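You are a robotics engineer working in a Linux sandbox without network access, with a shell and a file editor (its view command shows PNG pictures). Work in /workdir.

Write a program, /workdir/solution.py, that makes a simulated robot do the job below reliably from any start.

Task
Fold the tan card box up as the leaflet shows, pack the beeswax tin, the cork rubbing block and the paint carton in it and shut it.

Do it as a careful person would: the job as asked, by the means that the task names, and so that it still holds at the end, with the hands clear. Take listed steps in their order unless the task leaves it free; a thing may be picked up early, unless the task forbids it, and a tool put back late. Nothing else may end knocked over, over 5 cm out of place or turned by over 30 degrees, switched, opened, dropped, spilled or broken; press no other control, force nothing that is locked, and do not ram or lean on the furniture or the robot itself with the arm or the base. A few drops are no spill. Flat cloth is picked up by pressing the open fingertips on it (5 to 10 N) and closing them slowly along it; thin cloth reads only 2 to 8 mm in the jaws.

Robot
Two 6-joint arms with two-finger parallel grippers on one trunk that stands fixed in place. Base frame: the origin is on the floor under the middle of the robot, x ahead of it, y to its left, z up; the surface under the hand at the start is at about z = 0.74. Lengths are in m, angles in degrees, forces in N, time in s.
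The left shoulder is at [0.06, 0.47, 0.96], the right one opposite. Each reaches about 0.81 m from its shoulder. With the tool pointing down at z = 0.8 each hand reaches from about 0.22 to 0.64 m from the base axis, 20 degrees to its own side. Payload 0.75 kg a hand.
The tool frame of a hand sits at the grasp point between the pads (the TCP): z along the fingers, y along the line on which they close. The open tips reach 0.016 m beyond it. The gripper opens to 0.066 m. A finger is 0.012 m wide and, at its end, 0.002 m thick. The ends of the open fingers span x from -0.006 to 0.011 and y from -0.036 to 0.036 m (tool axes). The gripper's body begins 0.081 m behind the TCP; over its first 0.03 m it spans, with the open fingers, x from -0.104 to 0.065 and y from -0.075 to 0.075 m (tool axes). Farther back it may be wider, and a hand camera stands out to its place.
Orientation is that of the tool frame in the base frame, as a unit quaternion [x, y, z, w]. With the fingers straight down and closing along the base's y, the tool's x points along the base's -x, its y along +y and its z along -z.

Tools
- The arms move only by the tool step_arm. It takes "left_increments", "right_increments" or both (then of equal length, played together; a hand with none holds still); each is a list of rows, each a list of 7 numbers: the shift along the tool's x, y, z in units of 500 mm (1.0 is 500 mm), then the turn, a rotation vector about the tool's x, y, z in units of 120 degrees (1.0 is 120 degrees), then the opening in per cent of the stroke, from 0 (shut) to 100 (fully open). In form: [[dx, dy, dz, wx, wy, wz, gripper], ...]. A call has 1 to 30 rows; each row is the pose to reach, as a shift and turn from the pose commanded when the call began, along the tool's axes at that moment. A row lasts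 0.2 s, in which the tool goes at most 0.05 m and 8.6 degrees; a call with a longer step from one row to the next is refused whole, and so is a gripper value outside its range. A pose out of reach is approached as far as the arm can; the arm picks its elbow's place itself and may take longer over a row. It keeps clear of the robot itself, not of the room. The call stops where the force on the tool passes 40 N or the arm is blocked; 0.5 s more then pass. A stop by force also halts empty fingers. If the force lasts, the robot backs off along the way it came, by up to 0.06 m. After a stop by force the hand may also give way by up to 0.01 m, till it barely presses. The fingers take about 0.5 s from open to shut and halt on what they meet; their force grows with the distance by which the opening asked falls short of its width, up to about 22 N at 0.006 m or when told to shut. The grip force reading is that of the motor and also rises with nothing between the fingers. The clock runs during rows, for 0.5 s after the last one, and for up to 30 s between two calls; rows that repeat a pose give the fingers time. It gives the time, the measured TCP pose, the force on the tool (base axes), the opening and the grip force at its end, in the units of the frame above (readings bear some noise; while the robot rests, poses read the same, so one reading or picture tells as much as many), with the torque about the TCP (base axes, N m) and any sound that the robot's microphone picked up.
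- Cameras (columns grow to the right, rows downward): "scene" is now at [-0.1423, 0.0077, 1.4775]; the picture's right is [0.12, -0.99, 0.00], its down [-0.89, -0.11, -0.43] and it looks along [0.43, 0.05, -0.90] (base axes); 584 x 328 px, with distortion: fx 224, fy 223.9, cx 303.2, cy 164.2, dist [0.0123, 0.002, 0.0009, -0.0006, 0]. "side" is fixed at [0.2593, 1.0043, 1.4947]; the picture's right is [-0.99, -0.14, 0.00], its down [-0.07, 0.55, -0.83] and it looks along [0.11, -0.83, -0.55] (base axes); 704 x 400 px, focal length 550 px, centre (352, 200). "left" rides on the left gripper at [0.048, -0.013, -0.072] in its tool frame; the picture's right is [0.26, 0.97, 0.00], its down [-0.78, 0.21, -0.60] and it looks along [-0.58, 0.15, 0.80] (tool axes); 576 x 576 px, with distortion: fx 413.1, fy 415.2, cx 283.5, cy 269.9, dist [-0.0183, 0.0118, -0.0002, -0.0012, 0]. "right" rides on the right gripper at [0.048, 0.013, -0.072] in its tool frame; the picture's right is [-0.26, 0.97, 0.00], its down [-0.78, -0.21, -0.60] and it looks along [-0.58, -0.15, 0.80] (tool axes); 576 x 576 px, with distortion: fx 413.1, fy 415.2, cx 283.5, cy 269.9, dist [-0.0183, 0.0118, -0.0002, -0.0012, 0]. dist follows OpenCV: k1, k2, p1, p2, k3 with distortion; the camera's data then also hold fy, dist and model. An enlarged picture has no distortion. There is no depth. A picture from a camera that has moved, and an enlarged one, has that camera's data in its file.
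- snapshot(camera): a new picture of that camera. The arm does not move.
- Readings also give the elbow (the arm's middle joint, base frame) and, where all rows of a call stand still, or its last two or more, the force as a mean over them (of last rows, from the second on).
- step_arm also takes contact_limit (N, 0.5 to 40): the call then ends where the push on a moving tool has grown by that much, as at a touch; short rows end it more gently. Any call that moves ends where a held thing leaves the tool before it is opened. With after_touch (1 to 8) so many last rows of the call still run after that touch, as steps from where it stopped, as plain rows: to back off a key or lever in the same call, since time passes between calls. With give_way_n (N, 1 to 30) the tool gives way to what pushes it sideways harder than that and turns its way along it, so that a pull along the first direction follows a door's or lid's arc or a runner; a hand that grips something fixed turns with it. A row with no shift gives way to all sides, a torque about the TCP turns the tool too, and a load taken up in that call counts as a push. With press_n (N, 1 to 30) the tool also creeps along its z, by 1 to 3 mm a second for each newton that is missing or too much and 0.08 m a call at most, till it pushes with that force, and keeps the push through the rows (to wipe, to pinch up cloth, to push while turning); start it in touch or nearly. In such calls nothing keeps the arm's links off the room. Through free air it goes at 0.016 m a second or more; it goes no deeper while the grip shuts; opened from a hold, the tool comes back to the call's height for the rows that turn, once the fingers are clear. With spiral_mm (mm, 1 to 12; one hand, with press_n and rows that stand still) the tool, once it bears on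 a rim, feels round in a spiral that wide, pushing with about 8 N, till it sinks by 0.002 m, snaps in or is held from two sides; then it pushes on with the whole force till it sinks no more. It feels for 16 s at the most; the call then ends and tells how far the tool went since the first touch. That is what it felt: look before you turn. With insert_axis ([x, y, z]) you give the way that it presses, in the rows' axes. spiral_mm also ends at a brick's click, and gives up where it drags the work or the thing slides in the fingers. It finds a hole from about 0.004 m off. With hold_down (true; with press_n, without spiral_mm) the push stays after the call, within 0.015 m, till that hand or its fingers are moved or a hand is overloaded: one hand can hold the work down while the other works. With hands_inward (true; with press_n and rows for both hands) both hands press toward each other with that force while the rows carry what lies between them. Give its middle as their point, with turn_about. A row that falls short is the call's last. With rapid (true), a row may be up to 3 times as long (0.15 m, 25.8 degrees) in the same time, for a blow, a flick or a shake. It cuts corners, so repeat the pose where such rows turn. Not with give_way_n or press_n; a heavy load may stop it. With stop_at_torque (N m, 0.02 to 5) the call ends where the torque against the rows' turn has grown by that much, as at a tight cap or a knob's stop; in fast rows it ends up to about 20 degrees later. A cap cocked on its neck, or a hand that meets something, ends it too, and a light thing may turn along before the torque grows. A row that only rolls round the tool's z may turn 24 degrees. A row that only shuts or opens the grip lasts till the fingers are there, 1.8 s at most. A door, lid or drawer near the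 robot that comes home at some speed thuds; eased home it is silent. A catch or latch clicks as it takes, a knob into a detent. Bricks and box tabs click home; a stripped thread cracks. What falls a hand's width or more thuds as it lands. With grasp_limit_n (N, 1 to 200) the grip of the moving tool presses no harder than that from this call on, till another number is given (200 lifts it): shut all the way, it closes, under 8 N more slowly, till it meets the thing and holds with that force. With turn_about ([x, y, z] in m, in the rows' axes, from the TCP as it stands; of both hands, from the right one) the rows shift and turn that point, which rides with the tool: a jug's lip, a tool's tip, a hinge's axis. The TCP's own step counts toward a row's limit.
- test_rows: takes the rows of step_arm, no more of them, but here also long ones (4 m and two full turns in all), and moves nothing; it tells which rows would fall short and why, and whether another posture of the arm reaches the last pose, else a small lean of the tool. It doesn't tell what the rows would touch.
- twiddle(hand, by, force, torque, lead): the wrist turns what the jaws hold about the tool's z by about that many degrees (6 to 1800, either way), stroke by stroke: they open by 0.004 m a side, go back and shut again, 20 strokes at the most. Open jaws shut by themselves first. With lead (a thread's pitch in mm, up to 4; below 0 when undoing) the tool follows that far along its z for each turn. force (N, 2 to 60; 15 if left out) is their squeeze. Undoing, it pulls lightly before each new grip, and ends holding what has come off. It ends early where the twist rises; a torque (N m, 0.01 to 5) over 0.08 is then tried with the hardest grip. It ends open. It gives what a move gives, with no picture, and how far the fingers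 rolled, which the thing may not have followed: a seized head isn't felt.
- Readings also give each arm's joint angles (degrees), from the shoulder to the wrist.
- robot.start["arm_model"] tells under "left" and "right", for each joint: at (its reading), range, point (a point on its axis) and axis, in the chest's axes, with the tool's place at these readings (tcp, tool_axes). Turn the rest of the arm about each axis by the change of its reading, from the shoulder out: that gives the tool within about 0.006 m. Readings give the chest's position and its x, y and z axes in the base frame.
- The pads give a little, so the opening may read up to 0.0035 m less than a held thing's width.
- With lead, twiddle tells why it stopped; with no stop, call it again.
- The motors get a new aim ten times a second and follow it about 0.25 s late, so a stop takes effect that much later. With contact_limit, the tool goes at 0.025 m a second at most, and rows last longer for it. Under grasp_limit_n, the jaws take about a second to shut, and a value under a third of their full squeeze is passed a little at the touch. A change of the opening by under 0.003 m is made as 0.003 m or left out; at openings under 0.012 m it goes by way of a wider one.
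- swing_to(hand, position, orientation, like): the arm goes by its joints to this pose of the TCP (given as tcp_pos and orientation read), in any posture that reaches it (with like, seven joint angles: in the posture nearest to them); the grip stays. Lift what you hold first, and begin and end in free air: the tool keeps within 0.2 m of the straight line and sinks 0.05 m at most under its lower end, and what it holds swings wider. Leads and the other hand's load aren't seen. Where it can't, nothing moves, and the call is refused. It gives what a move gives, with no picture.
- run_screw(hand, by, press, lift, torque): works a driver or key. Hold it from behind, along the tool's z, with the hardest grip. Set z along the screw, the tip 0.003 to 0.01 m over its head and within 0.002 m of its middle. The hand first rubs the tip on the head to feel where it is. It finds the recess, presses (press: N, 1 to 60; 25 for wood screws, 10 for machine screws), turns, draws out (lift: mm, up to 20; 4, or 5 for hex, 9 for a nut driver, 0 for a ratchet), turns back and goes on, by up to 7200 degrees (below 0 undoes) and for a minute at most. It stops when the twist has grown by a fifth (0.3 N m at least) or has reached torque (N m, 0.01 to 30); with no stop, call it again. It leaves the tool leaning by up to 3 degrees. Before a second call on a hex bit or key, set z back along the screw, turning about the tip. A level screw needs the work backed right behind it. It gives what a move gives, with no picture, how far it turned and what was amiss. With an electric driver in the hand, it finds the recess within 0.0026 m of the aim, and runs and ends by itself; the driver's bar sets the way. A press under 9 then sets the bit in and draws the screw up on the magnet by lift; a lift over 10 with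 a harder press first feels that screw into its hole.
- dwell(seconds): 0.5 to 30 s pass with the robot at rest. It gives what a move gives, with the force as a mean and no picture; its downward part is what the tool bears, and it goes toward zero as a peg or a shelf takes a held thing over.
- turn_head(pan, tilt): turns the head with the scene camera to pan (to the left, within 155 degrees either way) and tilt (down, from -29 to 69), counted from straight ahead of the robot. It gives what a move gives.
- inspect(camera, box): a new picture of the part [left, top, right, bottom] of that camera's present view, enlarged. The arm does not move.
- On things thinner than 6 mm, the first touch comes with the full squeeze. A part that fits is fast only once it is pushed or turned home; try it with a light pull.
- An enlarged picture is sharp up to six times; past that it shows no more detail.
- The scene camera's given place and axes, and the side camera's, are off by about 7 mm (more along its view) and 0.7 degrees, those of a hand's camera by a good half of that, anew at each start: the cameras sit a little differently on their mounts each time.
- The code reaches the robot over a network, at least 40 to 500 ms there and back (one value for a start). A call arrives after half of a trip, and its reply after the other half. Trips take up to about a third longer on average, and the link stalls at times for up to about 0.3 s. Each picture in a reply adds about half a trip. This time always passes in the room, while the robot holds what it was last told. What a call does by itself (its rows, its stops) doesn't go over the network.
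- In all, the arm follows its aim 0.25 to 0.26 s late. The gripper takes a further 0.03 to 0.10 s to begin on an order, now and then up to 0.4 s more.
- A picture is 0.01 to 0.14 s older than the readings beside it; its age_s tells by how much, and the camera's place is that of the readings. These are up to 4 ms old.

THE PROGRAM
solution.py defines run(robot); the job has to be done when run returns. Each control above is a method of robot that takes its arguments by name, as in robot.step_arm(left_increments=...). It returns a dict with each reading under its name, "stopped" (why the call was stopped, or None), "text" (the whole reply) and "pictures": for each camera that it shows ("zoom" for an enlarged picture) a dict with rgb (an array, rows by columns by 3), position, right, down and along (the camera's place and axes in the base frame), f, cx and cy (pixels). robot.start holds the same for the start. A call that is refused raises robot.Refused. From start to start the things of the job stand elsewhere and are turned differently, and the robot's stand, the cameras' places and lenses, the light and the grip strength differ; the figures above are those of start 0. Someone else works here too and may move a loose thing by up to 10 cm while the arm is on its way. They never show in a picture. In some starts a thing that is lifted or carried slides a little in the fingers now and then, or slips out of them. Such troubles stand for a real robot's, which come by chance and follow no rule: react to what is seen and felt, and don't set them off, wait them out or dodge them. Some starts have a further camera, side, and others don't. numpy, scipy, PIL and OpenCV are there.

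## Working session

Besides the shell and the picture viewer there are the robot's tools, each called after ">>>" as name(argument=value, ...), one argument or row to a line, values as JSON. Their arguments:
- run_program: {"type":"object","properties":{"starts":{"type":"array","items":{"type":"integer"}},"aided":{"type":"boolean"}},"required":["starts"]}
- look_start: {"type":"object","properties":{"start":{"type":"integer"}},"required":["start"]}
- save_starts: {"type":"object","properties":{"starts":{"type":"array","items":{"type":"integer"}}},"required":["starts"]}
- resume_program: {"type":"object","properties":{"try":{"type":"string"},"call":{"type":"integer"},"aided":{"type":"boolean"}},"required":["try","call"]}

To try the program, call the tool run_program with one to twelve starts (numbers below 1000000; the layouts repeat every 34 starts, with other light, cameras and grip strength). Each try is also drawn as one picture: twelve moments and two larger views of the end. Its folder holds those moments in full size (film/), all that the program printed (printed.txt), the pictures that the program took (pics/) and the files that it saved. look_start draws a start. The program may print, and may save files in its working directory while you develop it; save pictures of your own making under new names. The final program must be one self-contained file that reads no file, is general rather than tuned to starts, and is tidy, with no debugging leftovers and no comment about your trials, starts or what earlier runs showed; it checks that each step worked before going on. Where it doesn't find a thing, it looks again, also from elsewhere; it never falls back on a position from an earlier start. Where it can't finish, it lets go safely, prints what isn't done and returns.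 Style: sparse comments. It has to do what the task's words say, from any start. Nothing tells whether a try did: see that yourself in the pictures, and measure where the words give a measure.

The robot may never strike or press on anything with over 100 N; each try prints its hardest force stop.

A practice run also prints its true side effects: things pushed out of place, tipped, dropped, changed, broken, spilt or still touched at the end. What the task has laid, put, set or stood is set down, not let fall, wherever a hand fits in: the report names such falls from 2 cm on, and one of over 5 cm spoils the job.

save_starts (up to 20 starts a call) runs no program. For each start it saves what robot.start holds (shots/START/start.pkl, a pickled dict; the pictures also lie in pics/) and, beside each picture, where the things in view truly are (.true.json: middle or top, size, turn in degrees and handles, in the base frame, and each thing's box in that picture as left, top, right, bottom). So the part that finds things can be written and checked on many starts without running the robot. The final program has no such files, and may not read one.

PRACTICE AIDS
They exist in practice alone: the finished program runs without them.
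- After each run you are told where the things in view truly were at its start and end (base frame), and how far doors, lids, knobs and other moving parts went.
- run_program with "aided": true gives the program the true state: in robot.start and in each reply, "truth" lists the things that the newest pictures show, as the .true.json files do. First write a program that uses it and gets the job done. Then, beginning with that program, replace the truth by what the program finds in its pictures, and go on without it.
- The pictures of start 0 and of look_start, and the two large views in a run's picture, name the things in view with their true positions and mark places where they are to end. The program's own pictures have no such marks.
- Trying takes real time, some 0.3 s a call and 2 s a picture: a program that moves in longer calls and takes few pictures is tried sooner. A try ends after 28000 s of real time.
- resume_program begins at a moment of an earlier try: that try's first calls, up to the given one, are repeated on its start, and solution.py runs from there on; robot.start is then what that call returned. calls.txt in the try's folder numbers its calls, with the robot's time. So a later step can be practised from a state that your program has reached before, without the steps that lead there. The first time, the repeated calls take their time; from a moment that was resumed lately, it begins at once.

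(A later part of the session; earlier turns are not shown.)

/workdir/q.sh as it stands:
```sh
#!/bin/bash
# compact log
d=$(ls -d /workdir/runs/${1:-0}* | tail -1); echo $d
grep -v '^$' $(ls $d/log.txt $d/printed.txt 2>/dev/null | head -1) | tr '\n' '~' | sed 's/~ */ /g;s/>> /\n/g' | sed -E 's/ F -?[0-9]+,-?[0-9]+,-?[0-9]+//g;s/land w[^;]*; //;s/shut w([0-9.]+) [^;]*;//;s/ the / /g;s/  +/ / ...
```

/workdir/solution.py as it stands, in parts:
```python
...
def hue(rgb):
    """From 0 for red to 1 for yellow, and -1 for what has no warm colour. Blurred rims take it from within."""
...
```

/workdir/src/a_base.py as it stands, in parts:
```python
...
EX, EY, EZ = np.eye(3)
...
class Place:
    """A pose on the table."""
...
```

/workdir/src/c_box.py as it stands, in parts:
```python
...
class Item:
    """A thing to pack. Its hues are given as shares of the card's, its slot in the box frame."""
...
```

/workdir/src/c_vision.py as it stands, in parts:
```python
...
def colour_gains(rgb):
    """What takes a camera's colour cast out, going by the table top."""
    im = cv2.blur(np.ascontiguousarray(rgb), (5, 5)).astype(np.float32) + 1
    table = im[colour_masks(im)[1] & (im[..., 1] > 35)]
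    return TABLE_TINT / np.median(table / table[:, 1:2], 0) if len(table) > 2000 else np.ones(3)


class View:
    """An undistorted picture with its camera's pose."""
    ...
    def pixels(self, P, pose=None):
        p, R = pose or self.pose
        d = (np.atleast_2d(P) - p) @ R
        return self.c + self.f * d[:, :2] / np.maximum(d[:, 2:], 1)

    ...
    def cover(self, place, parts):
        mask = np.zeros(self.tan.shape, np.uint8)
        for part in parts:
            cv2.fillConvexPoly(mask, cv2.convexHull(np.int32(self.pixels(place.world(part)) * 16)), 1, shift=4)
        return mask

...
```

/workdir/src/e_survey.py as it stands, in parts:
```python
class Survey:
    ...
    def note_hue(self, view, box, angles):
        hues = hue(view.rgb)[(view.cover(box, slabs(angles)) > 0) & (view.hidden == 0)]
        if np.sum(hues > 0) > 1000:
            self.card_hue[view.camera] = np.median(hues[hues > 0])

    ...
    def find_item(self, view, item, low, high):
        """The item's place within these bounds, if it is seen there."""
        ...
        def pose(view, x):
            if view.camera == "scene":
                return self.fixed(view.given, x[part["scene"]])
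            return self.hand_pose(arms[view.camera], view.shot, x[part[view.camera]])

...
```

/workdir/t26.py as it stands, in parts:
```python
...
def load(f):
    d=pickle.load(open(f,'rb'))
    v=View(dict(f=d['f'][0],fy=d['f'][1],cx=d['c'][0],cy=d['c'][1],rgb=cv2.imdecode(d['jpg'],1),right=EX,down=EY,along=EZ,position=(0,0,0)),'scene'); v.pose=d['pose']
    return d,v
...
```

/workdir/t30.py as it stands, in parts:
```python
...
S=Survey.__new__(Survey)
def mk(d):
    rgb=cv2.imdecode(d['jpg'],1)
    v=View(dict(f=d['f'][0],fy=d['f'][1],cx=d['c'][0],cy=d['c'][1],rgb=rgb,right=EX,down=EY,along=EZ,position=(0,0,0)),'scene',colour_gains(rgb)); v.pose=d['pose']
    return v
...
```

```bash
cd /workdir && cat src/h_pack.py src/i_run.py
```

```text
PACKING_PLACE = Place(315, 5, 0)
GRIP = 16
UPRIGHT = [(0, 0)]
LEANS = sorted(product((0, 14, 26, 36, 45), (0, 7)), key=lambda lean: lean[0] + 6 * lean[1])
ITEM_AREA = (210, -450), (730, 480)
# Where the hands need the table beside the blank: ranges of X and Y in the box frame.
ELBOW_ROOM = (((140, 172), (30, 105)), ((125, 160), (-280, -195)), ((-40, 40), (188, 350)), ((-40, 40), (-385, -337)))


class Packer(Folder):
    def __init__(self, robot):
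        super().__init__(robot)
        self.items = [Item("paint carton", 75, 42, (-0.3, 0.58), (34, 26)),
                      Item("cork rubbing block", 70, 40, (0.66, 0.94), (34, -33), rough=True),
                      Item("beeswax tin", 53, 53, (1.07, 1.6), (-44, 0))]
        self.plan = self.foreign = None

    def found(self):
        return [item for item in self.items if item.place]

    def look_for(self, view, item):
        """Near where it should be, and only then on the whole table."""
        middle, reach = (self.box, 170) if item.stowed else (item.place, 150) if item.place else (self.box, 350)
        bounds = np.clip([middle.o[:2] - reach, middle.o[:2] + reach], *ITEM_AREA)
        item.place = self.survey.find_item(view, item, *bounds)
        if not (item.place or item.stowed):
            item.place = self.survey.find_item(view, item, *ITEM_AREA)

    def find_items(self):
        """Look for the items, and chart what else is on the table."""
        first = None
        for pose in HEAD_POSES[:3]:
            self.survey.aim_head(pose)
            view = self.survey.table_view()
            self.survey.note_hue(view, self.box, self.angles)
            for item in self.items:
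                if not (first and item.place):
                    self.look_for(view, item)
                    spotted(self, view, item)
            first = first or view
            if all(item.place or item.stowed for item in self.items):
                break
        self.survey.aim_head()
        known = first.cover(self.box, slabs(self.angles))
        for item in self.found():
            known |= first.cover(item.place, [item.solid])
        self.plan = plan = Plan(first, (150, -520), (780, 520), 3)
        strange = ~colour_masks(plan.rgb)[1] & (first.sample(cv2.dilate(known, np.ones((9, 9))), plan.uv, 0, 0) == 0)
        self.foreign = cv2.morphologyEx(np.float32(strange), cv2.MORPH_OPEN, np.ones((3, 3)))

    def relief(self, without):
        """Heights over the table. What stands at its back is taken to be tall."""
        x = self.plan.points[..., 0]
        heights = np.float32(np.where(x < DECK[0], 90, self.foreign * np.where(x > 600, 300, 45)))
        solids = [self.box.world(slab) for slab in slabs(self.angles)]
        solids += [item.place.world(item.solid + CARD * EZ) for item in self.found() if item is not without]
        for solid in sorted(solids, key=lambda s: s[:, 2].max()):
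            self.plan.paint(heights, solid, solid[:, 2].max() - TABLE)
        return heights

    def fits(self, hand, heights, tip, R, gap):
        """Whether a hand reaches a pose of the base frame and touches nothing there."""
        arm, points = self.rig.arms[hand], tip + hull(gap) @ R.T
        tall = self.plan.read(cv2.dilate(heights, np.ones((3, 3))), points)
        if np.any((tall > 6) & (points[:, 2] < TABLE + tall + 4)):
            return False
        return all(arm.reaches(tip + up * EZ, R) for up in (0, 70))

    def clasp(self, item, hand, place, look, heights, leans):
        """The most upright station at which the open fingers stand on both sides of an item."""
        aside = np.sign(np.sin(np.radians(self.rig.arms[hand].bearing(place.o) - look)))
        floor = min(self.plan.read(heights, place.o), CARD)
        for along, across in leans:
            R = rot(vec(*polar(aside, look), 0), across) @ tool(look, look, along)
            gap = min(item.width + (16 if across else 22), STROKE)
            tip = station(place.o, R)[0]
            tip[2] = TABLE + floor + (4 if along or across else 7) - (hull(gap) @ R.T)[:, 2].min()
            if self.fits(hand, heights, tip, R, gap):
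                return tip, R, gap
        return None

    def grasps(self, item, place, heights, leans=UPRIGHT):
        """The ways to take an item at a place, the handiest first: hand, bearing of its camera, station."""
        options = []
        for hand, turn in product(HANDS, range(0, 360, 20 if item.round else 180)):
            arm, look = self.rig.arms[hand], (place.yaw + turn + 180) % 360 - 180
            twist = abs(look - arm.bearing(place.o))
            if twist < 115:
                options.append((arm.span(place.o) + twist, hand, look))
        for _, hand, look in sorted(options):
            goal = self.clasp(item, hand, place, look, heights, leans)
            if goal:
                yield hand, look, goal

    def hover(self, item, hand, R):
        """Bring the hand over an item, and find the item with the hand's own camera."""
        point = item.place.o + 20 * EZ - 55 * R[:, 2] + 14 * R[:, 0]
        self.rig.move(hand, station(point + 30 * EZ, R, gap=STROKE), step=40, turn=8)
        self.rig.move(hand, station(point, R), step=12)
        view = self.survey.hand_view(hand)
        seen = self.survey.find_item(view, item, item.place.o[:2] - 90, item.place.o[:2] + 90)
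        spotted(self, view, item, seen)
        turn = 0 if item.round or not seen else (seen.yaw - item.place.yaw + 90) % 180 - 90
        if not seen or np.linalg.norm(seen.o - item.place.o) > 32 or abs(turn) > 14:
            raise Failed("the %s isn't where it was" % item.name)
        # The flatter the line of sight, the less it tells of the distance.
        shift, ahead = seen.o - item.place.o, unit(item.place.o + item.HEIGHT * EZ - view.pose[0]) * (1, 1, 0)
        shift -= 0.8 * (shift @ ahead) * ahead
        if np.linalg.norm(shift) > 16:
            raise Failed("the %s has moved" % item.name)
        return shift, turn

    def take(self, item, hand, goal):
        """Grip an item. Gives the hand's pose, as its camera has corrected it."""
        rig, (tip, R, gap) = self.rig, goal
        shift, turn = self.hover(item, hand, R)
        tip, R = tip + shift, rot(EZ, turn) @ R
        rig.move(hand, (tip + 36 * EZ, R, gap), (tip + 24 * EZ,), step=12)
        rig.settle(hand)
        rig.move(hand, (tip,), step=8)
        self.expect_free(hand)
        rig.settle(hand, 2)
        rig.move(hand, *[(tip, R, 0)] * 6, grasp_limit_n=GRIP)
        log(self, hand, 'gripped g%.0f' % rig.arms[hand].grip)
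        self.expect_held(item, hand)
        rig.carrying, item.stowed = True, False
        return tip, R

    def expect_held(self, item, hand):
        if abs(self.rig.arms[hand].width - item.width) > 7:
            raise Failed("the %s isn't in the fingers" % item.name)

    def let_go(self, item, hand, wider):
        self.rig.carrying = False
        self.expect_held(item, hand)
        tip = self.rig.arms[hand].goal[0]
        self.rig.move(hand, *[(tip, None, item.width + wider)] * 3, (tip + 70 * EZ,), step=12, grasp_limit_n=200)

    def free_ways(self, item, wanted, heights, gripped):
        """Straight ways over the table that bring an item to a wanted place, the shortest first."""
        start, outline = item.place, item.outline * (1 + 8 / item.width)
        step = 1 + CARD * (gripped or self.plan.read(heights, start.world(outline)).any())
        moves = product(range(-240, 241, 8), range(-240, 241, 8), (0, -25, 25, -50, 50) if gripped else (0,))
        for move in sorted(moves, key=lambda m: np.hypot(m[0], m[1]) + abs(m[2])):
            end = start.moved(*move)
            if self.plan.read(heights, end.world(outline)).any() or not wanted(end):
                continue
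            way = [start.moved(*m) for m in np.linspace(np.zeros(3), move, 3 + int(np.hypot(*move[:2]) / 15))]
            if all(self.plan.read(heights, place.world(outline)).max() < step for place in way[1:]):
                self.last_move = move
                yield way

    def slide(self, item, *wishes):
        """Move an item over the table: with the fingertips if there is a way for that, else gripped."""
        heights = self.relief(item)
        grasps = list(self.grasps(item, item.place, heights, LEANS))
        for wanted in wishes:
            for way in islice(self.free_ways(item, wanted, heights, False), 250):
                for towing in self.towings(item, item.place, way[-1].o - way[0].o, heights):
                    note('slide', item.name, towing[0], self.last_move, towing[1])
                    return self.tow(item, *towing)
            for way in islice(self.free_ways(item, wanted, heights, True), 300 if grasps else 0):
                for hand, look, goal in grasps:
                    stops = [self.clasp(item, hand, p, look + p.yaw - item.place.yaw, heights, LEANS) for p in way]
                    if all(stops):
                        note('slide', item.name, hand, self.last_move, [np.degrees(np.arccos(-s[1][2, 2])).round().item() for s in (goal, stops[-1])], goal[2])
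                        return self.skim(item, hand, goal, stops)
        raise Failed("there is no free way for the %s" % item.name)

    def stretched(self, hand, wrist, point):
        """Fingertips on a point, leaning so that the wrist stays about that far from the shoulder."""
        arm = self.rig.arms[hand]
        lean = np.degrees(np.arcsin(np.clip((arm.span(point) - wrist) / 200, 0.15, 0.76)))
        return station(point, tool(arm.bearing(point), arm.bearing(point), lean), (8, 0, 0))[:2]

    def stroke(self, item, place, hand, shift):
        """Where the fingertips begin and end, and how hard they press. They go on top of a smooth thing.
        A rough one would stick, so they push it away from the shoulder or hook it in by its far edge."""
        way = unit(shift)
        if not item.rough:
            top = place.o + (item.HEIGHT - 2) * EZ
            return top - 5 * way, top + shift - 2 * way, 7
        outward = way @ (*polar(1, self.rig.arms[hand].bearing(place.o)), 0)
        if abs(outward) < 0.7:
            return None
        outline = place.world(item.outline) - place.o
        edge = place.o + np.min(outline[np.abs(outline @ np.cross(way, EZ)) < 16] @ way) * way
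        height, press = (9, 0) if outward > 0 else (6, 4)
        return edge + height * EZ - 14 * way, edge + height * EZ + shift - 4 * way, press

    def towings(self, item, place, shift, heights):
        """The strokes by which a hand can shift an item from a place."""
        for hand, wrist in product(sorted(HANDS, key=lambda h: self.rig.arms[h].span(place.o + shift / 2)), (560, 505)):
            stroke = self.stroke(item, place, hand, shift)
            if stroke and all(self.fits(hand, heights, *self.stretched(hand, wrist, p), 16)
                              for p in np.linspace(*stroke[:2], 4)):
                yield hand, wrist, *stroke

    def tow(self, item, hand, wrist, start, end, press):
        rig, way = self.rig, unit(end - start)
        shift = self.hover(item, hand, self.stretched(hand, wrist, item.place.o)[1])[0]
        points = np.linspace(start, end, 2 + int((end - start) @ way / 10)) + shift
        tip, R = self.stretched(hand, wrist, points[0])
        over = vec(*tip[:2], TABLE + item.HEIGHT + 8)
        rig.move(hand, (over + 18 * EZ, R, 16), (over,), step=12)
        rig.settle(hand, 2)
        rig.move(hand, *[(tip, R, None, -press * EZ)] * 2, step=3)
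        log(self, hand, 'pressed')
        rig.move(hand, *[(*self.stretched(hand, wrist, p), None, press * (0.7 * way - EZ)) for p in points])
        log(self, hand, 'dragged')
        tip = rig.arms[hand].pose()[0]
        rig.move(hand, (tip,), (tip + 8 * EZ - 4 * way * item.rough,), (tip + 70 * EZ,), step=14)

    def skim(self, item, hand, goal, stops):
        """The item skims the table and turns between the pads as the hand changes its lean."""
        self.take(item, hand, goal)
        self.rig.move(hand, *[(tip + 4 * EZ, R) for tip, R, _ in stops], (stops[-1][0],), (None,), step=12, turn=4,
                      grasp_limit_n=7)
        log(self, hand, 'skimmed')
        self.let_go(item, hand, 14)

    def folding_place(self, first=None):
        """The flap must lie on the table, and at first the near side must lie well away from the robot's body."""
        first = self.angles["near side"] < 50 if first is None else first
        return Place(394 if first else 379, max(45, self.table_end + 365), 0)

    def work_zone(self, margin):
        zone = np.zeros(self.foreign.shape, np.float32)
        for flat, now in zip(slabs({}), slabs(self.angles)):
            self.plan.paint(zone, np.vstack([self.folding_place().world(flat), self.box.world(now)]), 1)
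        zone = cv2.dilate(zone, np.ones((3, 3)))
        for xs, ys in ELBOW_ROOM:
            self.plan.paint(zone, self.folding_place(False).world(list(product(xs, ys, (0,)))), 1)
        return cv2.dilate(zone, np.ones((2 * margin // 3 + 1,) * 2))

    def in_the_way(self):
        zone = self.work_zone(0)
        return [item for item in self.found() if self.plan.read(zone, item.place.world(item.outline)).any()]

    def put_aside(self, item):
        """Out of the work's way, to a place from which it can be fetched again."""
        zone, heights = self.work_zone(6), cv2.dilate(self.relief(item), np.ones((5, 5)))

        def parked(place, margin):
            if self.plan.read(zone, place.world(item.outline)).any():
                return False
            place, shifts = place.moved(margin, 0, 0), [vec(*polar(20, way), 0) for way in (180, 145, 215)]
            return (any(any(self.towings(item, place, shift, heights)) for shift in shifts)
                    or any(self.grasps(item, place, heights, LEANS)))

        self.slide(item, lambda place: parked(place, 14), lambda place: parked(place, 4))

    def distance(self, place):
        return min(arm.span(place.o) for arm in self.rig.arms.values())

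    def bring_near(self, item):
        """To where a hand can take it from above, or else a part of the way."""
        heights = cv2.dilate(self.relief(item), np.ones((7, 7)))

        def nearer(place, by):
            free = not self.plan.read(heights, place.world(item.outline)).any()
            return free and self.distance(place) < self.distance(item.place) - by

        self.slide(item, lambda place: self.distance(place) < 555 and any(self.grasps(item, place, heights)),
                   lambda place: nearer(place, 35), lambda place: nearer(place, 12))

    def inside(self, item):
        x, y, _ = self.box.local(item.place.world(item.outline)).T
        return np.abs(x).max() < 82 and -82 < y.min() and y.max() < 68

    def slot_for(self, item, hand):
        """The item's own slot, or the free spot nearest to it: a station of the box frame."""
        heights = self.relief(item)
        spots = [(*item.slot, 0), *product(range(-48, 49, 4), range(-44, 37, 4), (0, -90 * SIDE[hand]))]
        for x, y, look in sorted(spots, key=lambda s: np.hypot(*np.subtract(s[:2], item.slot)) + abs(s[2])):
            outline = Place(x, y, look).world(item.outline * (1 + 6 / item.width)) - TABLE * EZ
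            goal = station((x, y, 9), tool(look), gap=item.width + 8)
            if (np.abs(outline[:, 0]).max() < 81 and np.abs(outline[:, 1] + 3).max() < 70
                    and self.plan.read(heights, self.box.world(outline)).max() < 10
                    and self.fits(hand, heights * (heights < 30), *self.based(hand, *goal)[:3])
                    and self.rig.arms[hand].reaches(self.box.world(goal[0]), self.box.R @ goal[1])):
                return goal
        raise Failed("there is no room in the box for the %s" % item.name)

    def pack(self, item, hand, goal):
        rig = self.rig
        self.offset[hand][:] = 0
        slot, upright, _, _ = self.slot_for(item, hand)
        tip, R = self.take(item, hand, goal)
        rig.move(hand, (tip + 10 * EZ,), (tip + 66 * EZ,), (tip + 66 * EZ,), step=15)
        self.move(hand, (slot + 64 * EZ, upright), step=30)
        log(self, hand, 'over')
        self.expect_held(item, hand)
        try:
            self.recheck(8)
        except Failed:
            rig.move(hand, (tip + 66 * EZ, R), (tip + 66 * EZ,), (tip + 15 * EZ,), (tip,), (tip,), step=15)
            raise
        self.move(hand, (slot + 50 * EZ,))
        rig.settle(hand)
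        self.move(hand, (slot + 12 * EZ,), step=10)
        self.move(hand, (slot,), (slot,), step=4)
        log(self, hand, 'down')
        self.expect_free(hand)
        self.let_go(item, hand, 8)
        item.stowed = True


class Job(Packer):
    def __init__(self, robot):
        super().__init__(robot)
        self.done = []
        self.roomy = False

    def tries(self, name):
        return self.done.count(name)

    def is_shut(self):
        return all(self.angles[name] == angle for name, angle in SHUT.items())

    def fold_step(self):
        """The first step of the leaflet that is still to do: its name, how often it may be tried, and the step."""
        angles = self.angles

        def raised(name):
            if angles[name] < 9:
                return "lifting the " + name, 16, lambda: self.pry(name)
            return "folding the " + name, 6, lambda: self.raise_panel(name)

        if angles["front"] < 80:
            for side in ("near side", "far side"):
                fair = 86 if self.tries("folding the " + side) < 3 else 70
                if angles[side] < (55 if self.tries("folding the near front ear") else fair):
                    return raised(side)
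            for ear in ("near front ear", "far front ear"):
                if angles[ear] < 77:
                    return "folding the " + ear, 4, lambda: self.fold_ear(ear)
            for side in ("near side", "far side"):
                if angles[side] < (87, 84, 0)[self.tries("squaring the " + side)]:
                    return "squaring the " + side, 2, lambda: self.square_side(side)
            missed = angles["front"] < 14 and self.done[-1:] == ["folding the front wall"]
            if missed or angles["front"] + angles["top"] + angles["inner"] < 9:
                return "lifting the inner wall", 16, lambda: self.pry("inner")
            return "folding the front wall", 6, self.fold_front
        if self.tries("seating the front wall") < (1 if self.rig.clicks > 1 else 2):
            return "seating the front wall", 2, self.seat_front
        for ear in ("near back ear", "far back ear"):
            if angles[ear] < 75:
                return "folding the " + ear, 4, lambda: self.fold_ear(ear)
        for name, least in (("near wing", 85), ("far wing", 85), ("flap", 71)):
            if angles[name] < least and (angles[name] < least - 8 or self.tries("folding the " + name) < 3):
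                return raised(name)
        return None

    def room_step(self):
        """What has to be done so that the box lies where the hands can fold it."""
        place = self.folding_place()
        x, y, _ = place.local(self.box.o)
        astray = abs(x) > 9 or not -15 < y < 30 or abs(self.box.yaw) > 5
        if astray or not self.roomy:
            self.find_items()
            for item in self.in_the_way():
                if self.tries("moving aside the " + item.name) < 5:
                    return "moving aside the " + item.name, 5, lambda: self.put_aside(item)
            self.roomy = True
        if astray and self.done[-3:] != ["moving the box to fold it"] * 3:
            return "moving the box to fold it", 60, lambda: self.drag(place)
        return None

    def pack_step(self):
        if self.box.apart(PACKING_PLACE) > 20 and self.tries("moving the box to pack it") < 5:
            return "moving the box to pack it", 5, lambda: self.drag(PACKING_PLACE)
        self.find_items()
        loose = [item for item in self.found() if not (item.stowed and self.inside(item))]
        loose.sort(key=lambda item: self.distance(item.place))
        for item in loose:
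            for hand, _, goal in self.grasps(item, item.place, self.relief(item)):
                return "packing the " + item.name, 6, lambda: self.pack(item, hand, goal)
        loose = [item for item in loose if not self.inside(item)]
        for item in sorted(loose, key=lambda item: self.tries("fetching the " + item.name)):
            return "fetching the " + item.name, 8, lambda: self.bring_near(item)
        for item in self.items:
            if not (item.place or item.stowed):
                return "finding the " + item.name, 2, lambda: self.wait(3)
        return None

    def next_step(self):
        if not self.tries("shutting the lid"):
            step = self.fold_step()
            step = self.room_step() or step if step else self.pack_step()
            if step:
                return step
        return None if self.is_shut() else ("shutting the lid", 5, self.shut)

    def work(self):
        self.park(*HANDS)
        self.calibrate()
        self.carry_on()

    def carry_on(self):
        while True:
            stage(self)
            step = self.next_step()
            if step is None:
                return
            name, limit, act = step
            self.done.append(name)
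            if self.tries(name) > limit:
                raise Failed(name + " doesn't succeed")
            note('\n>>', name)
            try:
                act()
                self.park(*HANDS)
                self.trouble = None
            except (Failed, self.rig.robot.Refused) as trouble:
                print("Trouble in %s: %s" % (name, trouble))
                self.roomy, self.trouble = False, trouble
                self.withdraw()
            self.review()

    def undone(self):
        steps = ["folding the box"] if not self.tries("shutting the lid") and self.fold_step() else []
        steps += ["packing the " + item.name for item in self.items if not item.stowed]
        return steps if self.is_shut() else steps + ["shutting the lid"]


def run(robot):
    job = Job(robot)
    try:
        job.work()
    except Exception as trouble:
        print("Giving up: %s" % trouble)
        with suppress(Failed, robot.Refused):
            job.withdraw()
            job.park(*HANDS)
    print("Not done: " + ", ".join(job.undone()) if job.undone() else "The box is folded, packed and shut.")
```

```bash
cd /workdir && cat > t32.py <<'E'
from t30 import *
items=[Item("paint carton", 75, 42, (-0.3, 0.58), (34, 26)),Item("cork rubbing block", 70, 40, (0.66, 0.94), (34, -33), rough=True),Item("beeswax tin", 53, 53, (1.07, 1.6), (-44, 0))]
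def view(d,g):
    v=View(dict(f=d['f'][0],fy=d['f'][1],cx=d['c'][0],cy=d['c'][1],rgb=cv2.imdecode(d['jpg'],1),right=EX,down=EY,along=EZ,position=(0,0,0)),d['camera'],g); v.pose=d['pose']; return v
runs=sorted(glob.glob('runs/10[15]_*')+glob.glob('runs/09[89]_*')+glob.glob('runs/097_*'))[int(sys.argv[1])::2]
R={0:[],1:[]}; RAT={}
for run in runs:
    D=[(f,pickle.load(open(f,'rb'))) for f in sorted(glob.glob(run+'/view*.pkl'))]
    for bal in(0,1):
        G={};S.card_hue={}
        for f,d in D:
            c=d['camera']
            if c not in G and (d['tag']=='hand' or c=='scene'):
                G[c]=colour_gains(cv2.imdecode(d['jpg'],1)) if bal else 1
                S.note_hue(view(d,G[c]),Place(*d['box'][1:]),d['believed'])
                if c!='scene' and not bal: S.card_hue[c]=d['hue'][c]
        last=None;n=0
        for f,d in D:
            c=d['camera']
            if d['tag']!='items' or c not in S.card_hue: continue
            v=view(d,G[c])
            if c=='scene': S.note_hue(v,Place(*d['box'][1:]),d['believed'])
            T=[(it,np.array(d['truth'][it.name]['centre'])*1000) for it in items if it.name in d['truth']]
            if c!='scene': T=[min(T,key=lambda t:np.linalg.norm(t[1]-v.pose[0]-150*v.pose[1][:,2]))]
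            for it,p in T:
                pl=S.find_item(v,it,p[:2]-90,p[:2]+90)
                h=hue(v.rgb); m=v.cover(Place(p[0],p[1],d['truth'][it.name].get('yaw',0)),[it.top*(.5,.5,1)])>0
                R[bal].append((f,it.name[:4],c,S.score,np.linalg.norm(pl.o[:2]-p[:2]) if pl else -1))
for a,b in zip(R[0],R[1]):
    if abs(a[3]-b[3])>0.04 or (a[4]<0)!=(b[4]<0) or abs(a[4]-b[4])>3: print(a[0][5:],a[1],a[2],'%.2f %.0f -> %.2f %.0f'%(a[3],a[4],b[3],b[4]))
print(len(R[0]),np.mean([a[3] for a in R[0]]),np.mean([a[3] for a in R[1]]),sum(a[4]<0 for a in R[0]),sum(a[4]<0 for a in R[1]))
E
time (python3 t32.py 0 & python3 t32.py 1; wait)
```

```text
101_start1051/view487.pkl cork scene 0.74 3 -> 0.69 -1
101_start1051/view498.pkl cork scene 0.78 3 -> 0.73 4
101_start1051/view520.pkl cork scene 0.76 4 -> 0.71 -1
105_start1031/view484.pkl bees right 0.89 4 -> 0.97 5
190 0.9449616 0.94788545 0 2
101_start1025/view630.pkl cork scene 0.77 6 -> 0.84 5
105_start1026/view139.pkl cork scene 0.94 4 -> 0.89 4
105_start1029/view052.pkl pain scene 0.91 6 -> 0.95 5
105_start1029/view100.pkl pain scene 0.91 6 -> 0.95 5
202 0.9486829 0.94921 0 0
real	0m28.367s
user	0m54.406s
sys	0m0.455s
```

```bash
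cd /workdir && cat > t33.py <<'E'
from t30 import *
from t30 import mk
items=[Item("paint carton", 75, 42, (-0.3, 0.58), (34, 26)),Item("cork rubbing block", 70, 40, (0.66, 0.94), (34, -33), rough=True),Item("beeswax tin", 53, 53, (1.07, 1.6), (-44, 0))]
ims=[]
for run in sorted(glob.glob('runs/10[15]_*')):
    out=[];seen=set()
    for f in sorted(glob.glob(run+'/view*.pkl')):
        d=pickle.load(open(f,'rb'))
        if d['tag']!='items' or d['camera']!='scene': continue
        v=mk(d); box=Place(*d['box'][1:]); S.card_hue={}; S.note_hue(v,box,d['believed'])
        t=d['truth']['cork rubbing block']; b=d['truth']['tan card box']; off=box.o[:2]-np.array(b['centre'][:2])*1000
        p=np.array(t['centre'][:2])*1000+off; ins=np.linalg.norm(p-box.o[:2])<80
        if ins in seen: continue
        seen.add(ins)
        h=hue(v.rgb)/S.card_hue['scene']; it=items[1]; pl=Place(*p,t['yaw'])
        m=v.cover(pl,[it.top*(.6,.6,1)])>0; ring=(v.cover(pl,[it.solid*(1.5,1.8,1)])>0)&(v.cover(pl,[it.solid*(1.1,1.1,1)])==0)
        out.append((int(ins),(np.percentile(h[m],[5,50,95])*100).round(),(np.percentile(h[ring],[10,50])*100).round() if ins else ''))
        if ins:
            u=v.pixels(box.o)[0].astype(int); c=(slice(u[1]-50,u[1]+45),slice(u[0]-50,u[0]+50))
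            ims.append(np.vstack([cv2.resize(v.rgb[c][...,::-1],(240,228)),cv2.resize(cv2.applyColorMap(np.uint8(np.clip((h[c]-.7)*600,0,255)),cv2.COLORMAP_JET),(240,228))]))
    print(run[5:],*out)
cv2.imwrite('m.png',np.hstack(ims[:5]))
E
python3 t33.py
```

```text
101_start1025 (0, array([84., 85., 86.]), '') (1, array([86., 87., 89.]), array([93., 98.]))
101_start1030 (0, array([84., 84., 85.]), '') (1, array([86., 86., 87.]), array([96., 98.]))
101_start1041 (0, array([85., 86., 87.]), '') (1, array([86., 87., 88.]), array([96., 98.]))
101_start1051 (0, array([83., 84., 85.]), '') (1, array([85., 86., 86.]), array([88., 98.]))
105_start1026 (0, array([81., 83., 85.]), '') (1, array([86., 88., 89.]), array([91., 97.]))
105_start1027 (0, array([84., 85., 85.]), '') (1, array([86., 87., 88.]), array([96., 99.]))
105_start1029 (0, array([82., 83., 84.]), '')
105_start1031 (0, array([82., 83., 84.]), '') (1, array([86., 87., 87.]), array([92., 98.]))
105_start1032 (0, array([85., 86., 87.]), '') (1, array([86., 86., 87.]), array([94., 99.]))
105_start1034 (0, array([83., 84., 85.]), '') (1, array([86., 87., 87.]), array([94., 98.]))
```

View /workdir/m.png

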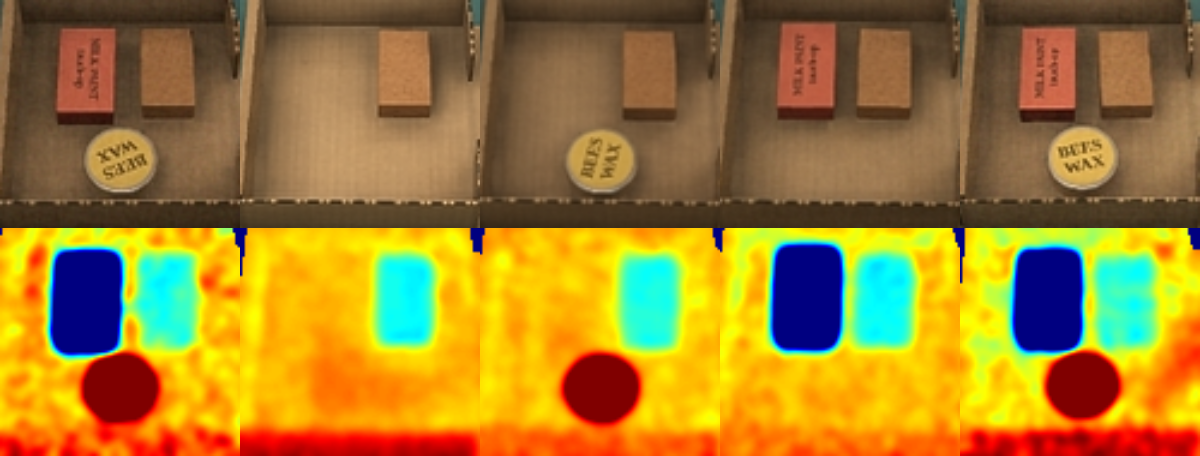

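```bash
cd /workdir && sed -i 's/^    for bal in(0,1):/    for bal in(0,1):\n        items[1].hues=(0.68,(0.94,0.92)[bal])/; s/if bal else 1/if 1 else 1/; s/ and not bal: S.card/ and 0: S.card/; s/for it,p in T:/for it,p in [t for t in T if t[0].rough]:/' t32.py; time (python3 t32.py 0 & python3 t32.py 1; wait)
```

```text
101_start1030/view451.pkl cork scene 0.86 1 -> 0.92 2
101_start1030/view462.pkl cork scene 0.86 1 -> 0.92 2
101_start1030/view485.pkl cork scene 0.87 1 -> 0.92 2
101_start1030/view496.pkl cork scene 0.87 1 -> 0.92 2
101_start1030/view516.pkl cork scene 0.77 1 -> 0.85 2
101_start1051/view487.pkl cork scene 0.69 -1 -> 0.78 2
101_start1051/view498.pkl cork scene 0.73 4 -> 0.81 2
101_start1051/view520.pkl cork scene 0.72 4 -> 0.80 2
105_start1027/view449.pkl cork scene 0.87 10 -> 0.92 10
105_start1027/view459.pkl cork scene 0.88 10 -> 0.92 9
105_start1027/view481.pkl cork scene 0.79 11 -> 0.87 10
105_start1031/view557.pkl cork scene 0.79 3 -> 0.86 2
105_start1034/view534.pkl cork scene 0.85 7 -> 0.91 6
105_start1034/view544.pkl cork scene 0.85 8 -> 0.91 7
105_start1034/view565.pkl cork scene 0.84 9 -> 0.91 7
65 0.92027307 0.9346454 1 0
101_start1025/view630.pkl cork scene 0.84 5 -> 0.89 4
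101_start1041/view538.pkl cork scene 0.86 8 -> 0.92 7
101_start1041/view548.pkl cork scene 0.86 9 -> 0.92 8
101_start1041/view569.pkl cork scene 0.79 8 -> 0.86 8
105_start1026/view529.pkl cork scene 0.74 6 -> 0.85 6
105_start1032/view540.pkl cork scene 0.84 4 -> 0.90 3
69 0.93220276 0.93822813 0 0
real	0m16.078s
user	0m30.991s
sys	0m0.431s
```

```bash
cd /workdir && sed -i 's/(0.66, 0.94)/(0.68, 0.92)/' src/h_pack.py && ./q.sh 105_start1034 420 | sed -n '/far front ear/,/seating/p' | head -20; echo; ./q.sh 105_start1031 300 | grep -n -B2 -A2 Trouble; cat src/g_fold.py
```

```text
folding far side held m 4,0,1 w66 LS=147 LFE=-28 LBE=-28 WT=0 = (372,46,2.1) far side 90(87) far front ear -12(-13) far back ear -12(-13) #154 
folding near front ear sight 58 [-0.4 -2.8 2.4] held m 0,0,0 w14 LS=87 RS=78 LFE=-13 RFE=144 LBE=-13 = (372,46,2.1) near side 78(78) near front ear 84(85) RFE=85 #172 
folding far front ear sight 49 [ 0.1 -1.2 0.5] held m 0,-1,-2 w13 LS=81 LFE=148 = (373,46,2.0) far side 82(80) far front ear 96(88) #188 
squaring near side pushed m -6,-1,-1 w66 LS=80 RS=92 LFE=88 LBE=-12 = (373,46,2.0) near side 89(88) #202 
squaring far side pushed m 4,0,1 w66 LS=92 RS=88 = (373,45,2.3) far side 89(88) #216 
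lifting inner wall sight 57 [-2.4 -0.6 0.4] up from 62 ff8 m 1,-1,1 w58 LS=88 WT=23 IW=17 = (375,35,2.8) inner 14(4) WT=8 IW=4 #229 
folding front wall Trouble in folding front wall: stopped in row 4 (right hand): force on tool passed its limit at 40 N (the reading (swing left [ 0.8 -0.8 2.1]) (swing right [1.9 0.3 3. ]) = (373,27,2.7) front 8(1) top 3(10) inner 3(6) WT=10 IW=6 #244 
moving box to fold it = (381,44,0.6) #259 
folding front wall (slipped off) inner m 1,0,2 w26 TILT1 LS=90 RS=90 LFE=90 RFE=90 FW=90 WT=97 IW=59 BW=1 shut g22 m 5,-6,7 w17 LS=89 WT=75 IW=92 BW=0 open m 2,-5,6 w37 LFE=89 RFE=89 FW=86 WT=73 IW=70 (swing left [ 0.3 -1.3 1.8]) (swing right [ 1.2 -0.3 4.2]) = (384,42,-1.2) front 51(52) top 53(55) inner 55(47) FW=52 WT=55 IW=47 #284 
folding front wall inner m -1,2,-2 w27 RS=89 LFE=90 RFE=90 FW=88 WT=83 IW=76 (slipped off) shut g32 m 6,-1,8 w9 FW=90 WT=70 IW=111 [heard click, click] open m 2,-3,4 w30 WT=79 IW=100 (swing left [-0. -1.1 1.9]) (swing right [ 0.3 -1.4 3.9]) = (386,42,-2.8) front 89(90) top 86(79) inner 94(100) #310 
seating front wall pressed m 1,0,0 w50 WT=83 IW=96 = (385,42,-2.7) #319 

3-moving aside PC slide PC left (40, 48, 0) 560 pressed m -1,-1,-1 w16 dragged m -3,8,-2 w16 = (389,-73,-32.2) #46 
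4-moving aside BT slide BT right (8, -8, 0) [26.0, 26.0] 66.0 gripped g15 m 0,1,0 w51 skimmed m 0,0,0 w52 = (389,-73,-32.2) #59 
5:moving box to fold it [reloc err [ 0.3 -0.5 -0.2] 0.68] Trouble in moving box to fold it: stopped in row 4 (right hand): force on tool passed its limit at 40 N (the reading (swing left [ 0.7 -1.7 -2.2]) (swing right [-1.5 -1. 1.3]) = (389,-68,-31.3) #77 
6-moving box to fold it [reloc err [ 0.9 -0.5 -0.3] 0.69] = (395,35,-6.3) #93 
7-moving box to fold it = (396,46,-0.8) WT=1 #108 


# For the panels that are raised off the table: the hand, the point of the edge that it takes,
# the bearing of its camera, and how far the panel is bent so that it springs back to its place.
LIFTS = {
    "near side": ("left", (-140.3, 66), 90, 149), "far side": ("left", (140.3, 66), 90, 154),
    "inner": ("left", (0, 188.7), 0, None),
    "near wing": ("right", (-127.7, -250), -90, 150), "far wing": ("right", (127.7, -250), -90, 150),
    "flap": ("right", (0, -337.5), 0, 129)}
LOCKED = {"front": 89, "top": 86, "inner": 94}
SHUT = {"back": 88, "lid": 91, "flap": 88}


def sprung(bend):
    """The angle to which a crease springs back after it was held at this one."""
    return 0.63 * (bend - 7.5)


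def between(stages, count):
    """That many even steps from each stage to the next."""
    return [step for ends in zip(stages, stages[1:]) for step in np.linspace(*ends, count + 1)[1:]]


class Folder(Bench):
    def __init__(self, robot):
        super().__init__(robot)
        self.bends = {}

    def bend_for(self, name, usual):
        """How far to bend a crease: farther than last time, if that proved too little."""
        short = sprung(usual) - self.angles[name]
        more = np.clip(short / 0.63, 0, 10) if short < 25 else 0
        self.bends[name] = min(self.bends[name] + more, usual + 15) if name in self.bends else usual
        return self.bends[name]

    def pry(self, panel):
        """One fingertip stands beside the crease while the other drags the panel's edge up."""
        (hand, edge, look, _), out = LIFTS[panel], CREASES[panel][1]
        arm, upright, angle = self.rig.arms[hand], tool(-abs(look)), 44 if panel == "inner" else 40
        press, squeeze = (27, 12) if panel == "near side" else (23, 9)
        edge, half = vec(*edge, 0), vec(0, np.sign(upright[:, 1] @ out) / 2, 0)
        outer, inner, down = 5 * EX + STROKE * half, 5 * EX - STROKE * half, -press * EZ

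        def leaned(by):
            return rot(np.cross(out, EZ), by) @ upright

        def lifted(a, wider, lift=0, force=None):
            span = folded(panel, edge, {panel: a}) - edge + chord - CARD * EZ
            gap, lean = np.linalg.norm(span), np.degrees(np.arctan2(span[2], span @ out))
            point = foot + lift * EZ - 6 * out * (1 if lift else min(a / 20, 1))
            return station(point, leaned(lean), 5 * EX - gap * half, min(gap + wider, STROKE), force)

        self.doubt(panel, range(0, 34, 2))
        spot, self.offset[hand][2] = edge + 3 * out, 0
        self.descend(hand, station(spot + 7 * EZ, leaned(-4.5), outer, STROKE), 68, skip=())
        self.move(hand, station(spot - 2 * EZ, leaned(-4.5), outer, force=-5 * EZ), step=3)
        if self.spot(hand, outer)[2] > 10:
            raise Failed("something lies beside the %s" % panel)
        self.offset[hand][2] = -self.spot(hand, outer)[2]
        tips(self, hand, 'land', out)
        self.move(hand, station(spot - STROKE * out + 2 * EZ, leaned(-2.6), inner, force=down))
        self.move(hand, *[(None, None, 48, down)] * 6, grasp_limit_n=squeeze)
        tips(self, hand, 'shut', out)
        foot, chord = self.spot(hand, 5 * EX - arm.width * half) * (1, 1, 0) + 2 * EZ, arm.width * out
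        self.move(hand, *[lifted(a, -12, 0, down - 5 * out) for a in np.r_[2:10:3, 12:angle + 1:4]])
        log(self, hand, 'up from %.0f ff%.0f' % (chord @ out, arm.grip))
        if arm.grip > 2:
            self.wait(6)
            self.angles[panel] = 19
            self.move(hand, lifted(angle, 0, 1), lifted(angle, 0, 5), lifted(0.75 * angle, 8, 8),
                      lifted(0.5 * angle, 8, 13), grasp_limit_n=200)
        tip = self.spot(hand)
        self.move(hand, (tip + 10 * out + 15 * EZ,), (tip + 20 * out + 50 * EZ, leaned(5)), grasp_limit_n=200)

    def swept(self, name, angle, force=0, off=0):
        """The outer finger's pad under a panel's edge, later its tip on the panel's face."""
        (hand, edge, look, _), out = LIFTS[name], CREASES[name][1]
        edge, axis = vec(*edge, -off), np.cross(out, EZ)
        lean = np.interp(angle, (25, 60), (4, 16)) if out[0] < 0 else 16
        if angle < 84 - lean:
            corner = folded(name, edge, {name: angle})
            point = corner - min(12, max(corner[2] - 1, 0)) * (rot(axis, -lean - 6) @ EZ) + off * out
        else:
            point = folded(name, edge - 12 * out, {name: angle})
        R = rot(axis, -lean) @ tool(look, -look, 15 * (look != 0))
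        push = rot(axis, angle) @ (EZ - out * (angle < 45)) * force
        return station(point, R, (5 * (look == 0), np.sign(R[:, 1] @ out) * STROKE / 2, 0), STROKE, push)

    def raise_panel(self, name):
        (hand, _, _, usual), (parent, out, _) = LIFTS[name], CREASES[name]
        start, over = self.angles[name], self.bend_for(name, usual)
        self.doubt(name, np.r_[0:76:2, 76:112])
        self.hold(other(hand), -3 * out, y=-162 if parent == "lid" else None)
        self.recheck()
        self.descend(hand, self.swept(name, start, off=4 + start / 20), 45)
        self.move(hand, *[self.swept(name, a, 4) for a in np.r_[start:over:9, over]])
        self.rig.insist(hand, self.box.R @ rot(np.cross(out, EZ), over) @ EZ, 4)
        self.wait(12)
        log(self, hand, 'held')
        self.angles[name] = sprung(over)
        for ear in carried_by(name)[1:]:
            self.angles[ear] = -18
            self.doubt(ear, range(-48, 1, 2))
        self.move(hand, *[self.swept(name, a, off=3) for a in np.linspace(over - 10, 0.5 * over - 3, 8)])
        self.rise(hand, 40)

    def square_side(self, name):
        start = min(self.angles[name], 80) - 4
        self.doubt(name, range(60, 105, 1))
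        self.hold("right")
        self.recheck()
        self.descend("left", self.swept(name, start, off=6), 45)
        self.move("left", *[self.swept(name, a, 1) for a in np.linspace(start, 101, 6)])
        log(self, "left", 'pushed')
        self.move("left", *[self.swept(name, a, off=3) for a in (85, 75)])
        self.rise("left", 45)

    def fold_ear(self, name):
        """Push low on the ear, so that it folds and its side does not."""
        side, out, distance = CREASES[name]
        s, way = CREASES[side][1][0], out[1]
        hand, over = "left" if way > 0 else "right", self.bend_for(name, 147)
        upright, slope = tool(90 * way, -90 * way, 18), self.angles[side]

        def pushed(a, off=0, lift=0):
            point = folded(name, (106 * s, way * (distance + 44), -off), {side: slope, name: a})
            lean = np.interp(a, (60, 130), (min(95 - slope, 16) if s > 0 else 7, -22))
            point[2] = 16 + lift + max(0, -lean) * 0.2
            gap = np.interp(a, (0, 40, 90, 125), (62, 40, 40, 12))
            return station(point, rot(EY, s * lean) @ upright, (10, -s * way * gap / 2, 0), gap)

        self.doubt(side, range(60, 105, 1))
        self.doubt(name, range(-48, 112, 3))
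        self.hold(other(hand))
        self.recheck()
        start = min(self.angles[name], 60) - 3
        self.descend(hand, pushed(start, 12), 64, skip=(name,), pause=0.75)
        self.move(hand, *[pushed(a) for a in np.linspace(start, over, 15)])
        self.wait(10)
        log(self, hand, 'held')
        self.angles[name] = sprung(over)
        self.move(hand, *[pushed(a, 3) for a in np.linspace(over - 10, 75, 6)], pushed(75, 3, 55))

    def fold_front(self):
        """Roll the front wall, its top and the inner wall over the ears in one sweep.
        The finger stays near the creases till the top has folded, and only then moves out for leverage."""
        def rolled(front, top, inner, along, lean, gap, force, off=0):
            angles, way = {"front": front, "top": top, "inner": inner}, front + top + inner
            if way < 115 - lean:
                corner = folded("inner", (0, 188.7, -off), angles)
                point = corner - min(12, max(corner[2] - 2, 0)) * (rot(EX, 25 - lean) @ EZ) + off * EY
            else:
                point = folded("inner", (0, 142.4 + along, -off), angles)
            push = rot(EX, way) @ (EZ - EY * (way < 50)) * force
            tip = 5 * EX - (gap / 2 + np.interp(way, (150, 200), (1.5, 0))) * EY
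            return station(point, rot(EX, -lean) @ tool(0), tip, gap, push)

        def propped(front, height, gap, force):
            point = folded("front", (0, 86.6 + height, 0), {"front": front})
            return station(point, rot(EX, -42) @ tool(0), (5, gap / 2, 0), gap, -2 * EY - force * EZ)

        front, top, inner = [self.angles[name] for name in LOCKED]
        tuck = [(90, 92, 24, 36, 8, 46, 4), (90, 97, 58, 38, -8, 27, 3)]
        if front + top + inner < 100:
            stages = [(front * (front > 20), top, inner, 32, 42, 0, 2.5),
                      (max(front, 44), max(top, 12), max(inner, 16), 32, 42, 10, 2.5), (66, 12, 16, 24, 38, 50, 2.5),
                      (86, 14, 16, 20, 34, 56, 3), (88, 50, 16, 22, 28, 56, 4), (88, 74, 16, 30, 18, 47, 4)]
            first, path = rolled(*stages[0][:6], 0, 5), [rolled(*stages[0], off) for off in (1, -2, -2)]
            path += [rolled(*s) for s in between(stages + tuck, 6)]
        else:
            # Half rolled already: the outer finger props the front wall while the inner one presses by the ridge.
            stages = [(front - 14, 44, 60, 0), (89, 42, 60, 0), (89, 43, 18, 0), (89, 34, 18, 12)]
            first, path = propped(*stages[0]), [propped(*s) for s in between(stages, 6)]
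            path += [rolled(*s) for s in between([(90, 97, 16, 17, 36, 29, 6), *tuck], 6)]
        sprung_back = [dict(zip(LOCKED, a)) for a in product((42, 51), range(4, 60, 7), (55, 65, 75))]
        early = [dict(zip(LOCKED, a)) for a in product(range(0, 57, 4), (3, 12, 30, 50), (3, 8, 14, 22)) if inner < 40]
        self.doubt("front", sprung_back + early)
        self.hold("right", -5 * EY)
        self.recheck()
        self.descend("left", first, 40, 10 * EY)
        self.move("left", *path)
        log(self, "left", 'inner')
        self.angles.update(LOCKED)
        self.doubts = []
        self.doubt("front", [LOCKED] + sprung_back + early)
        self.lock_front()

    def lock_front(self):
        """Pinch the inner wall against the front wall, low down, and draw its tabs into the slots."""
        R = rot(EX, 8) @ tool(0)
        self.move("left", station((0, 74, 12), R, gap=31, force=-3 * EZ))
        for gap in (20, 14):
            self.move("left", *[station((0, 88.5 - gap / 2, 13), R, gap=gap, force=2 * EY)] * 3)
        self.move("left", *[station((0, 83.5, 13), R, gap=0)] * 3)
        log(self, "left", 'shut g%.0f' % self.rig.arms["left"].grip)
        if self.rig.arms["left"].width < 14:
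            self.move("left", *[station((0, 83.5, 13 - d), R, force=-3 * d * EZ) for d in (1, 2, 3, 4, 5, 6, 6)],
                      grasp_limit_n=11)
        tip = self.spot("left")
        self.move("left", (tip,), (tip,), (tip, None, self.rig.arms["left"].width + 20), (tip,), grasp_limit_n=200)
        log(self, "left", 'open')
        self.rise("left", 80)

    def seat_front(self):
        R = tool(90, -90, 8)
        self.descend("left", (vec(0, 83, 60), R, 50, None), 30)
        self.move("left", *[(vec(0, 83, 51.5), R, None, -f * EZ) for f in (5, 12, 20, 27, 27)], step=4)
        log(self, "left", 'pressed')
        self.angles.update({name: 89 for name in CREASES if "side" in name or "front ear" in name})
        self.rise("left", 50)

    def lift_lid(self):
        """Raise the lid by its flap, with a slight pull that keeps it in line with the back wall."""
        flap = self.angles["flap"]

        def pinched(back, gap, off=0):
            point = folded("flap", (0, -317 - off, CARD / 2), {"back": back, "lid": min(back, 3), "flap": flap})
            pull = rot(EX, -back) @ EY * -min(back / 10, 3)
            return station(point, rot(EX, 90 - 0.8 * back - flap) @ tool(0), gap=gap, force=pull * (gap == 0))

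        self.descend("right", pinched(0, 32), 40, -10 * EY)
        self.move("right", *[pinched(0, 0)] * 5, grasp_limit_n=8)
        self.move("right", *[pinched(a, 0) for a in np.r_[2:55:4]])
        log(self, "right", 'lifted')
        if self.rig.arms["right"].width < 1.2:
            raise Failed("the flap isn't in the fingers")
        self.wait(3)
        self.move("right", *[pinched(a, 0) for a in np.linspace(50, 28, 7)])
        self.move("right", *[pinched(28, 30)] * 3, pinched(28, 30, 40), grasp_limit_n=200)
        self.angles.update(back=24, lid=0)
        log(self, "right", 'let go')

    def behind(self, back, lid, along=None, force=0, off=0):
        """The right hand's fingertips on the outside of the lid, that far from its crease."""
        along = np.interp(lid, (30, 80), (100, 116)) if along is None else along
        point = folded("lid", (0, -135.5 - along, -off), {"back": back, "lid": lid})
        return station(point, tool(-90, 90, 35), (10 * (back + lid < 125), 0, 0), 0, rot(EX, -back - lid) @ EZ * force)

    def stand_back_wall(self):
        """Get under the lid and stand it up, then run down it and push the back wall home."""
        back, lid = self.angles["back"], self.angles["lid"]
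        half = max(0.75 * (90 - lid), back)
        stages = [(back - 4, lid, 144, 0), (half, 95 - half, 144, 0), (half, 95 - half, 0, 1), (90, 0, -4, 4)]
        self.move("right", self.behind(back, lid, 250), step=40, turn=8)
        self.move("right", self.behind(back, lid, 235, off=45), self.behind(back, lid, 144, off=45))
        log(self, "right", 'under')
        self.move("right", *[self.behind(*s) for s in between(stages, 8)])
        log(self, "right", 'stood')
        self.wait(6)

    def shut(self):
        """The right hand swings the lid. The left one stands on the front wall, as a ramp for the flap."""
        def guide(lean, sway, lift=-1, force=13):
            return station((0, 83, 52 + lift), rot(EY, sway) @ rot(EX, -lean) @ tool(0), (5, 6, 0), 12, -force * EZ)

        self.doubt("back", [SHUT] + [{"back": b, "lid": a} for b, a in product(range(0, 91, 8), range(0, 78, 7))])
        self.descend("left", guide(56, -8, 7, 0), 40, skip=())
        self.move("left", guide(56, -8), step=3)
        log(self, "left", 'stands')
        if self.angles["back"] + self.angles["lid"] < 15:
            self.lift_lid()
        self.stand_back_wall()
        lid = min(self.angles["lid"], 60)
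        stages = (90, lid, 0, 3), (90, max(lid, 30), 100, 2), (90, 64, 111, 2)
        self.move("right", *[self.behind(*s) for s in between(stages, 9)])
        log(self, "right", 'lid64')
        # The ramp rears up and tucks the flap in. It sways sideways all the while, so that friction can't jam the flap.
        course = (56, -8, 64), (43, -3, 62), (30, 2, 61), (31, 6, 67), (33, 9, 73), (35, 12, 79)
        for ends in zip(course, course[1:]):
            part = between(ends, 5)
            self.move_together({"left": [guide(lean, sway) for lean, sway, _ in part],
                                "right": [self.behind(90, a, force=4) for _, _, a in part]})
            log(self, "right", 'lid%d' % part[-1][2])
            if self.rig.miss("right")[2] > 9:
                raise Failed("the lid sticks")
        tip = self.spot("left")
        self.move("left", (tip + 6 * EZ,), (tip + vec(0, 5, 13),), (tip + vec(0, 20, 25),), (tip + vec(0, 60, 70),))
        self.move("right", *[self.behind(90, a, force=6) for a in (82, 85, 88, 91)])
        log(self, "right", 'down')
        self.wait(10)
        self.angles.update(SHUT)
        self.rise("right", 60)
```

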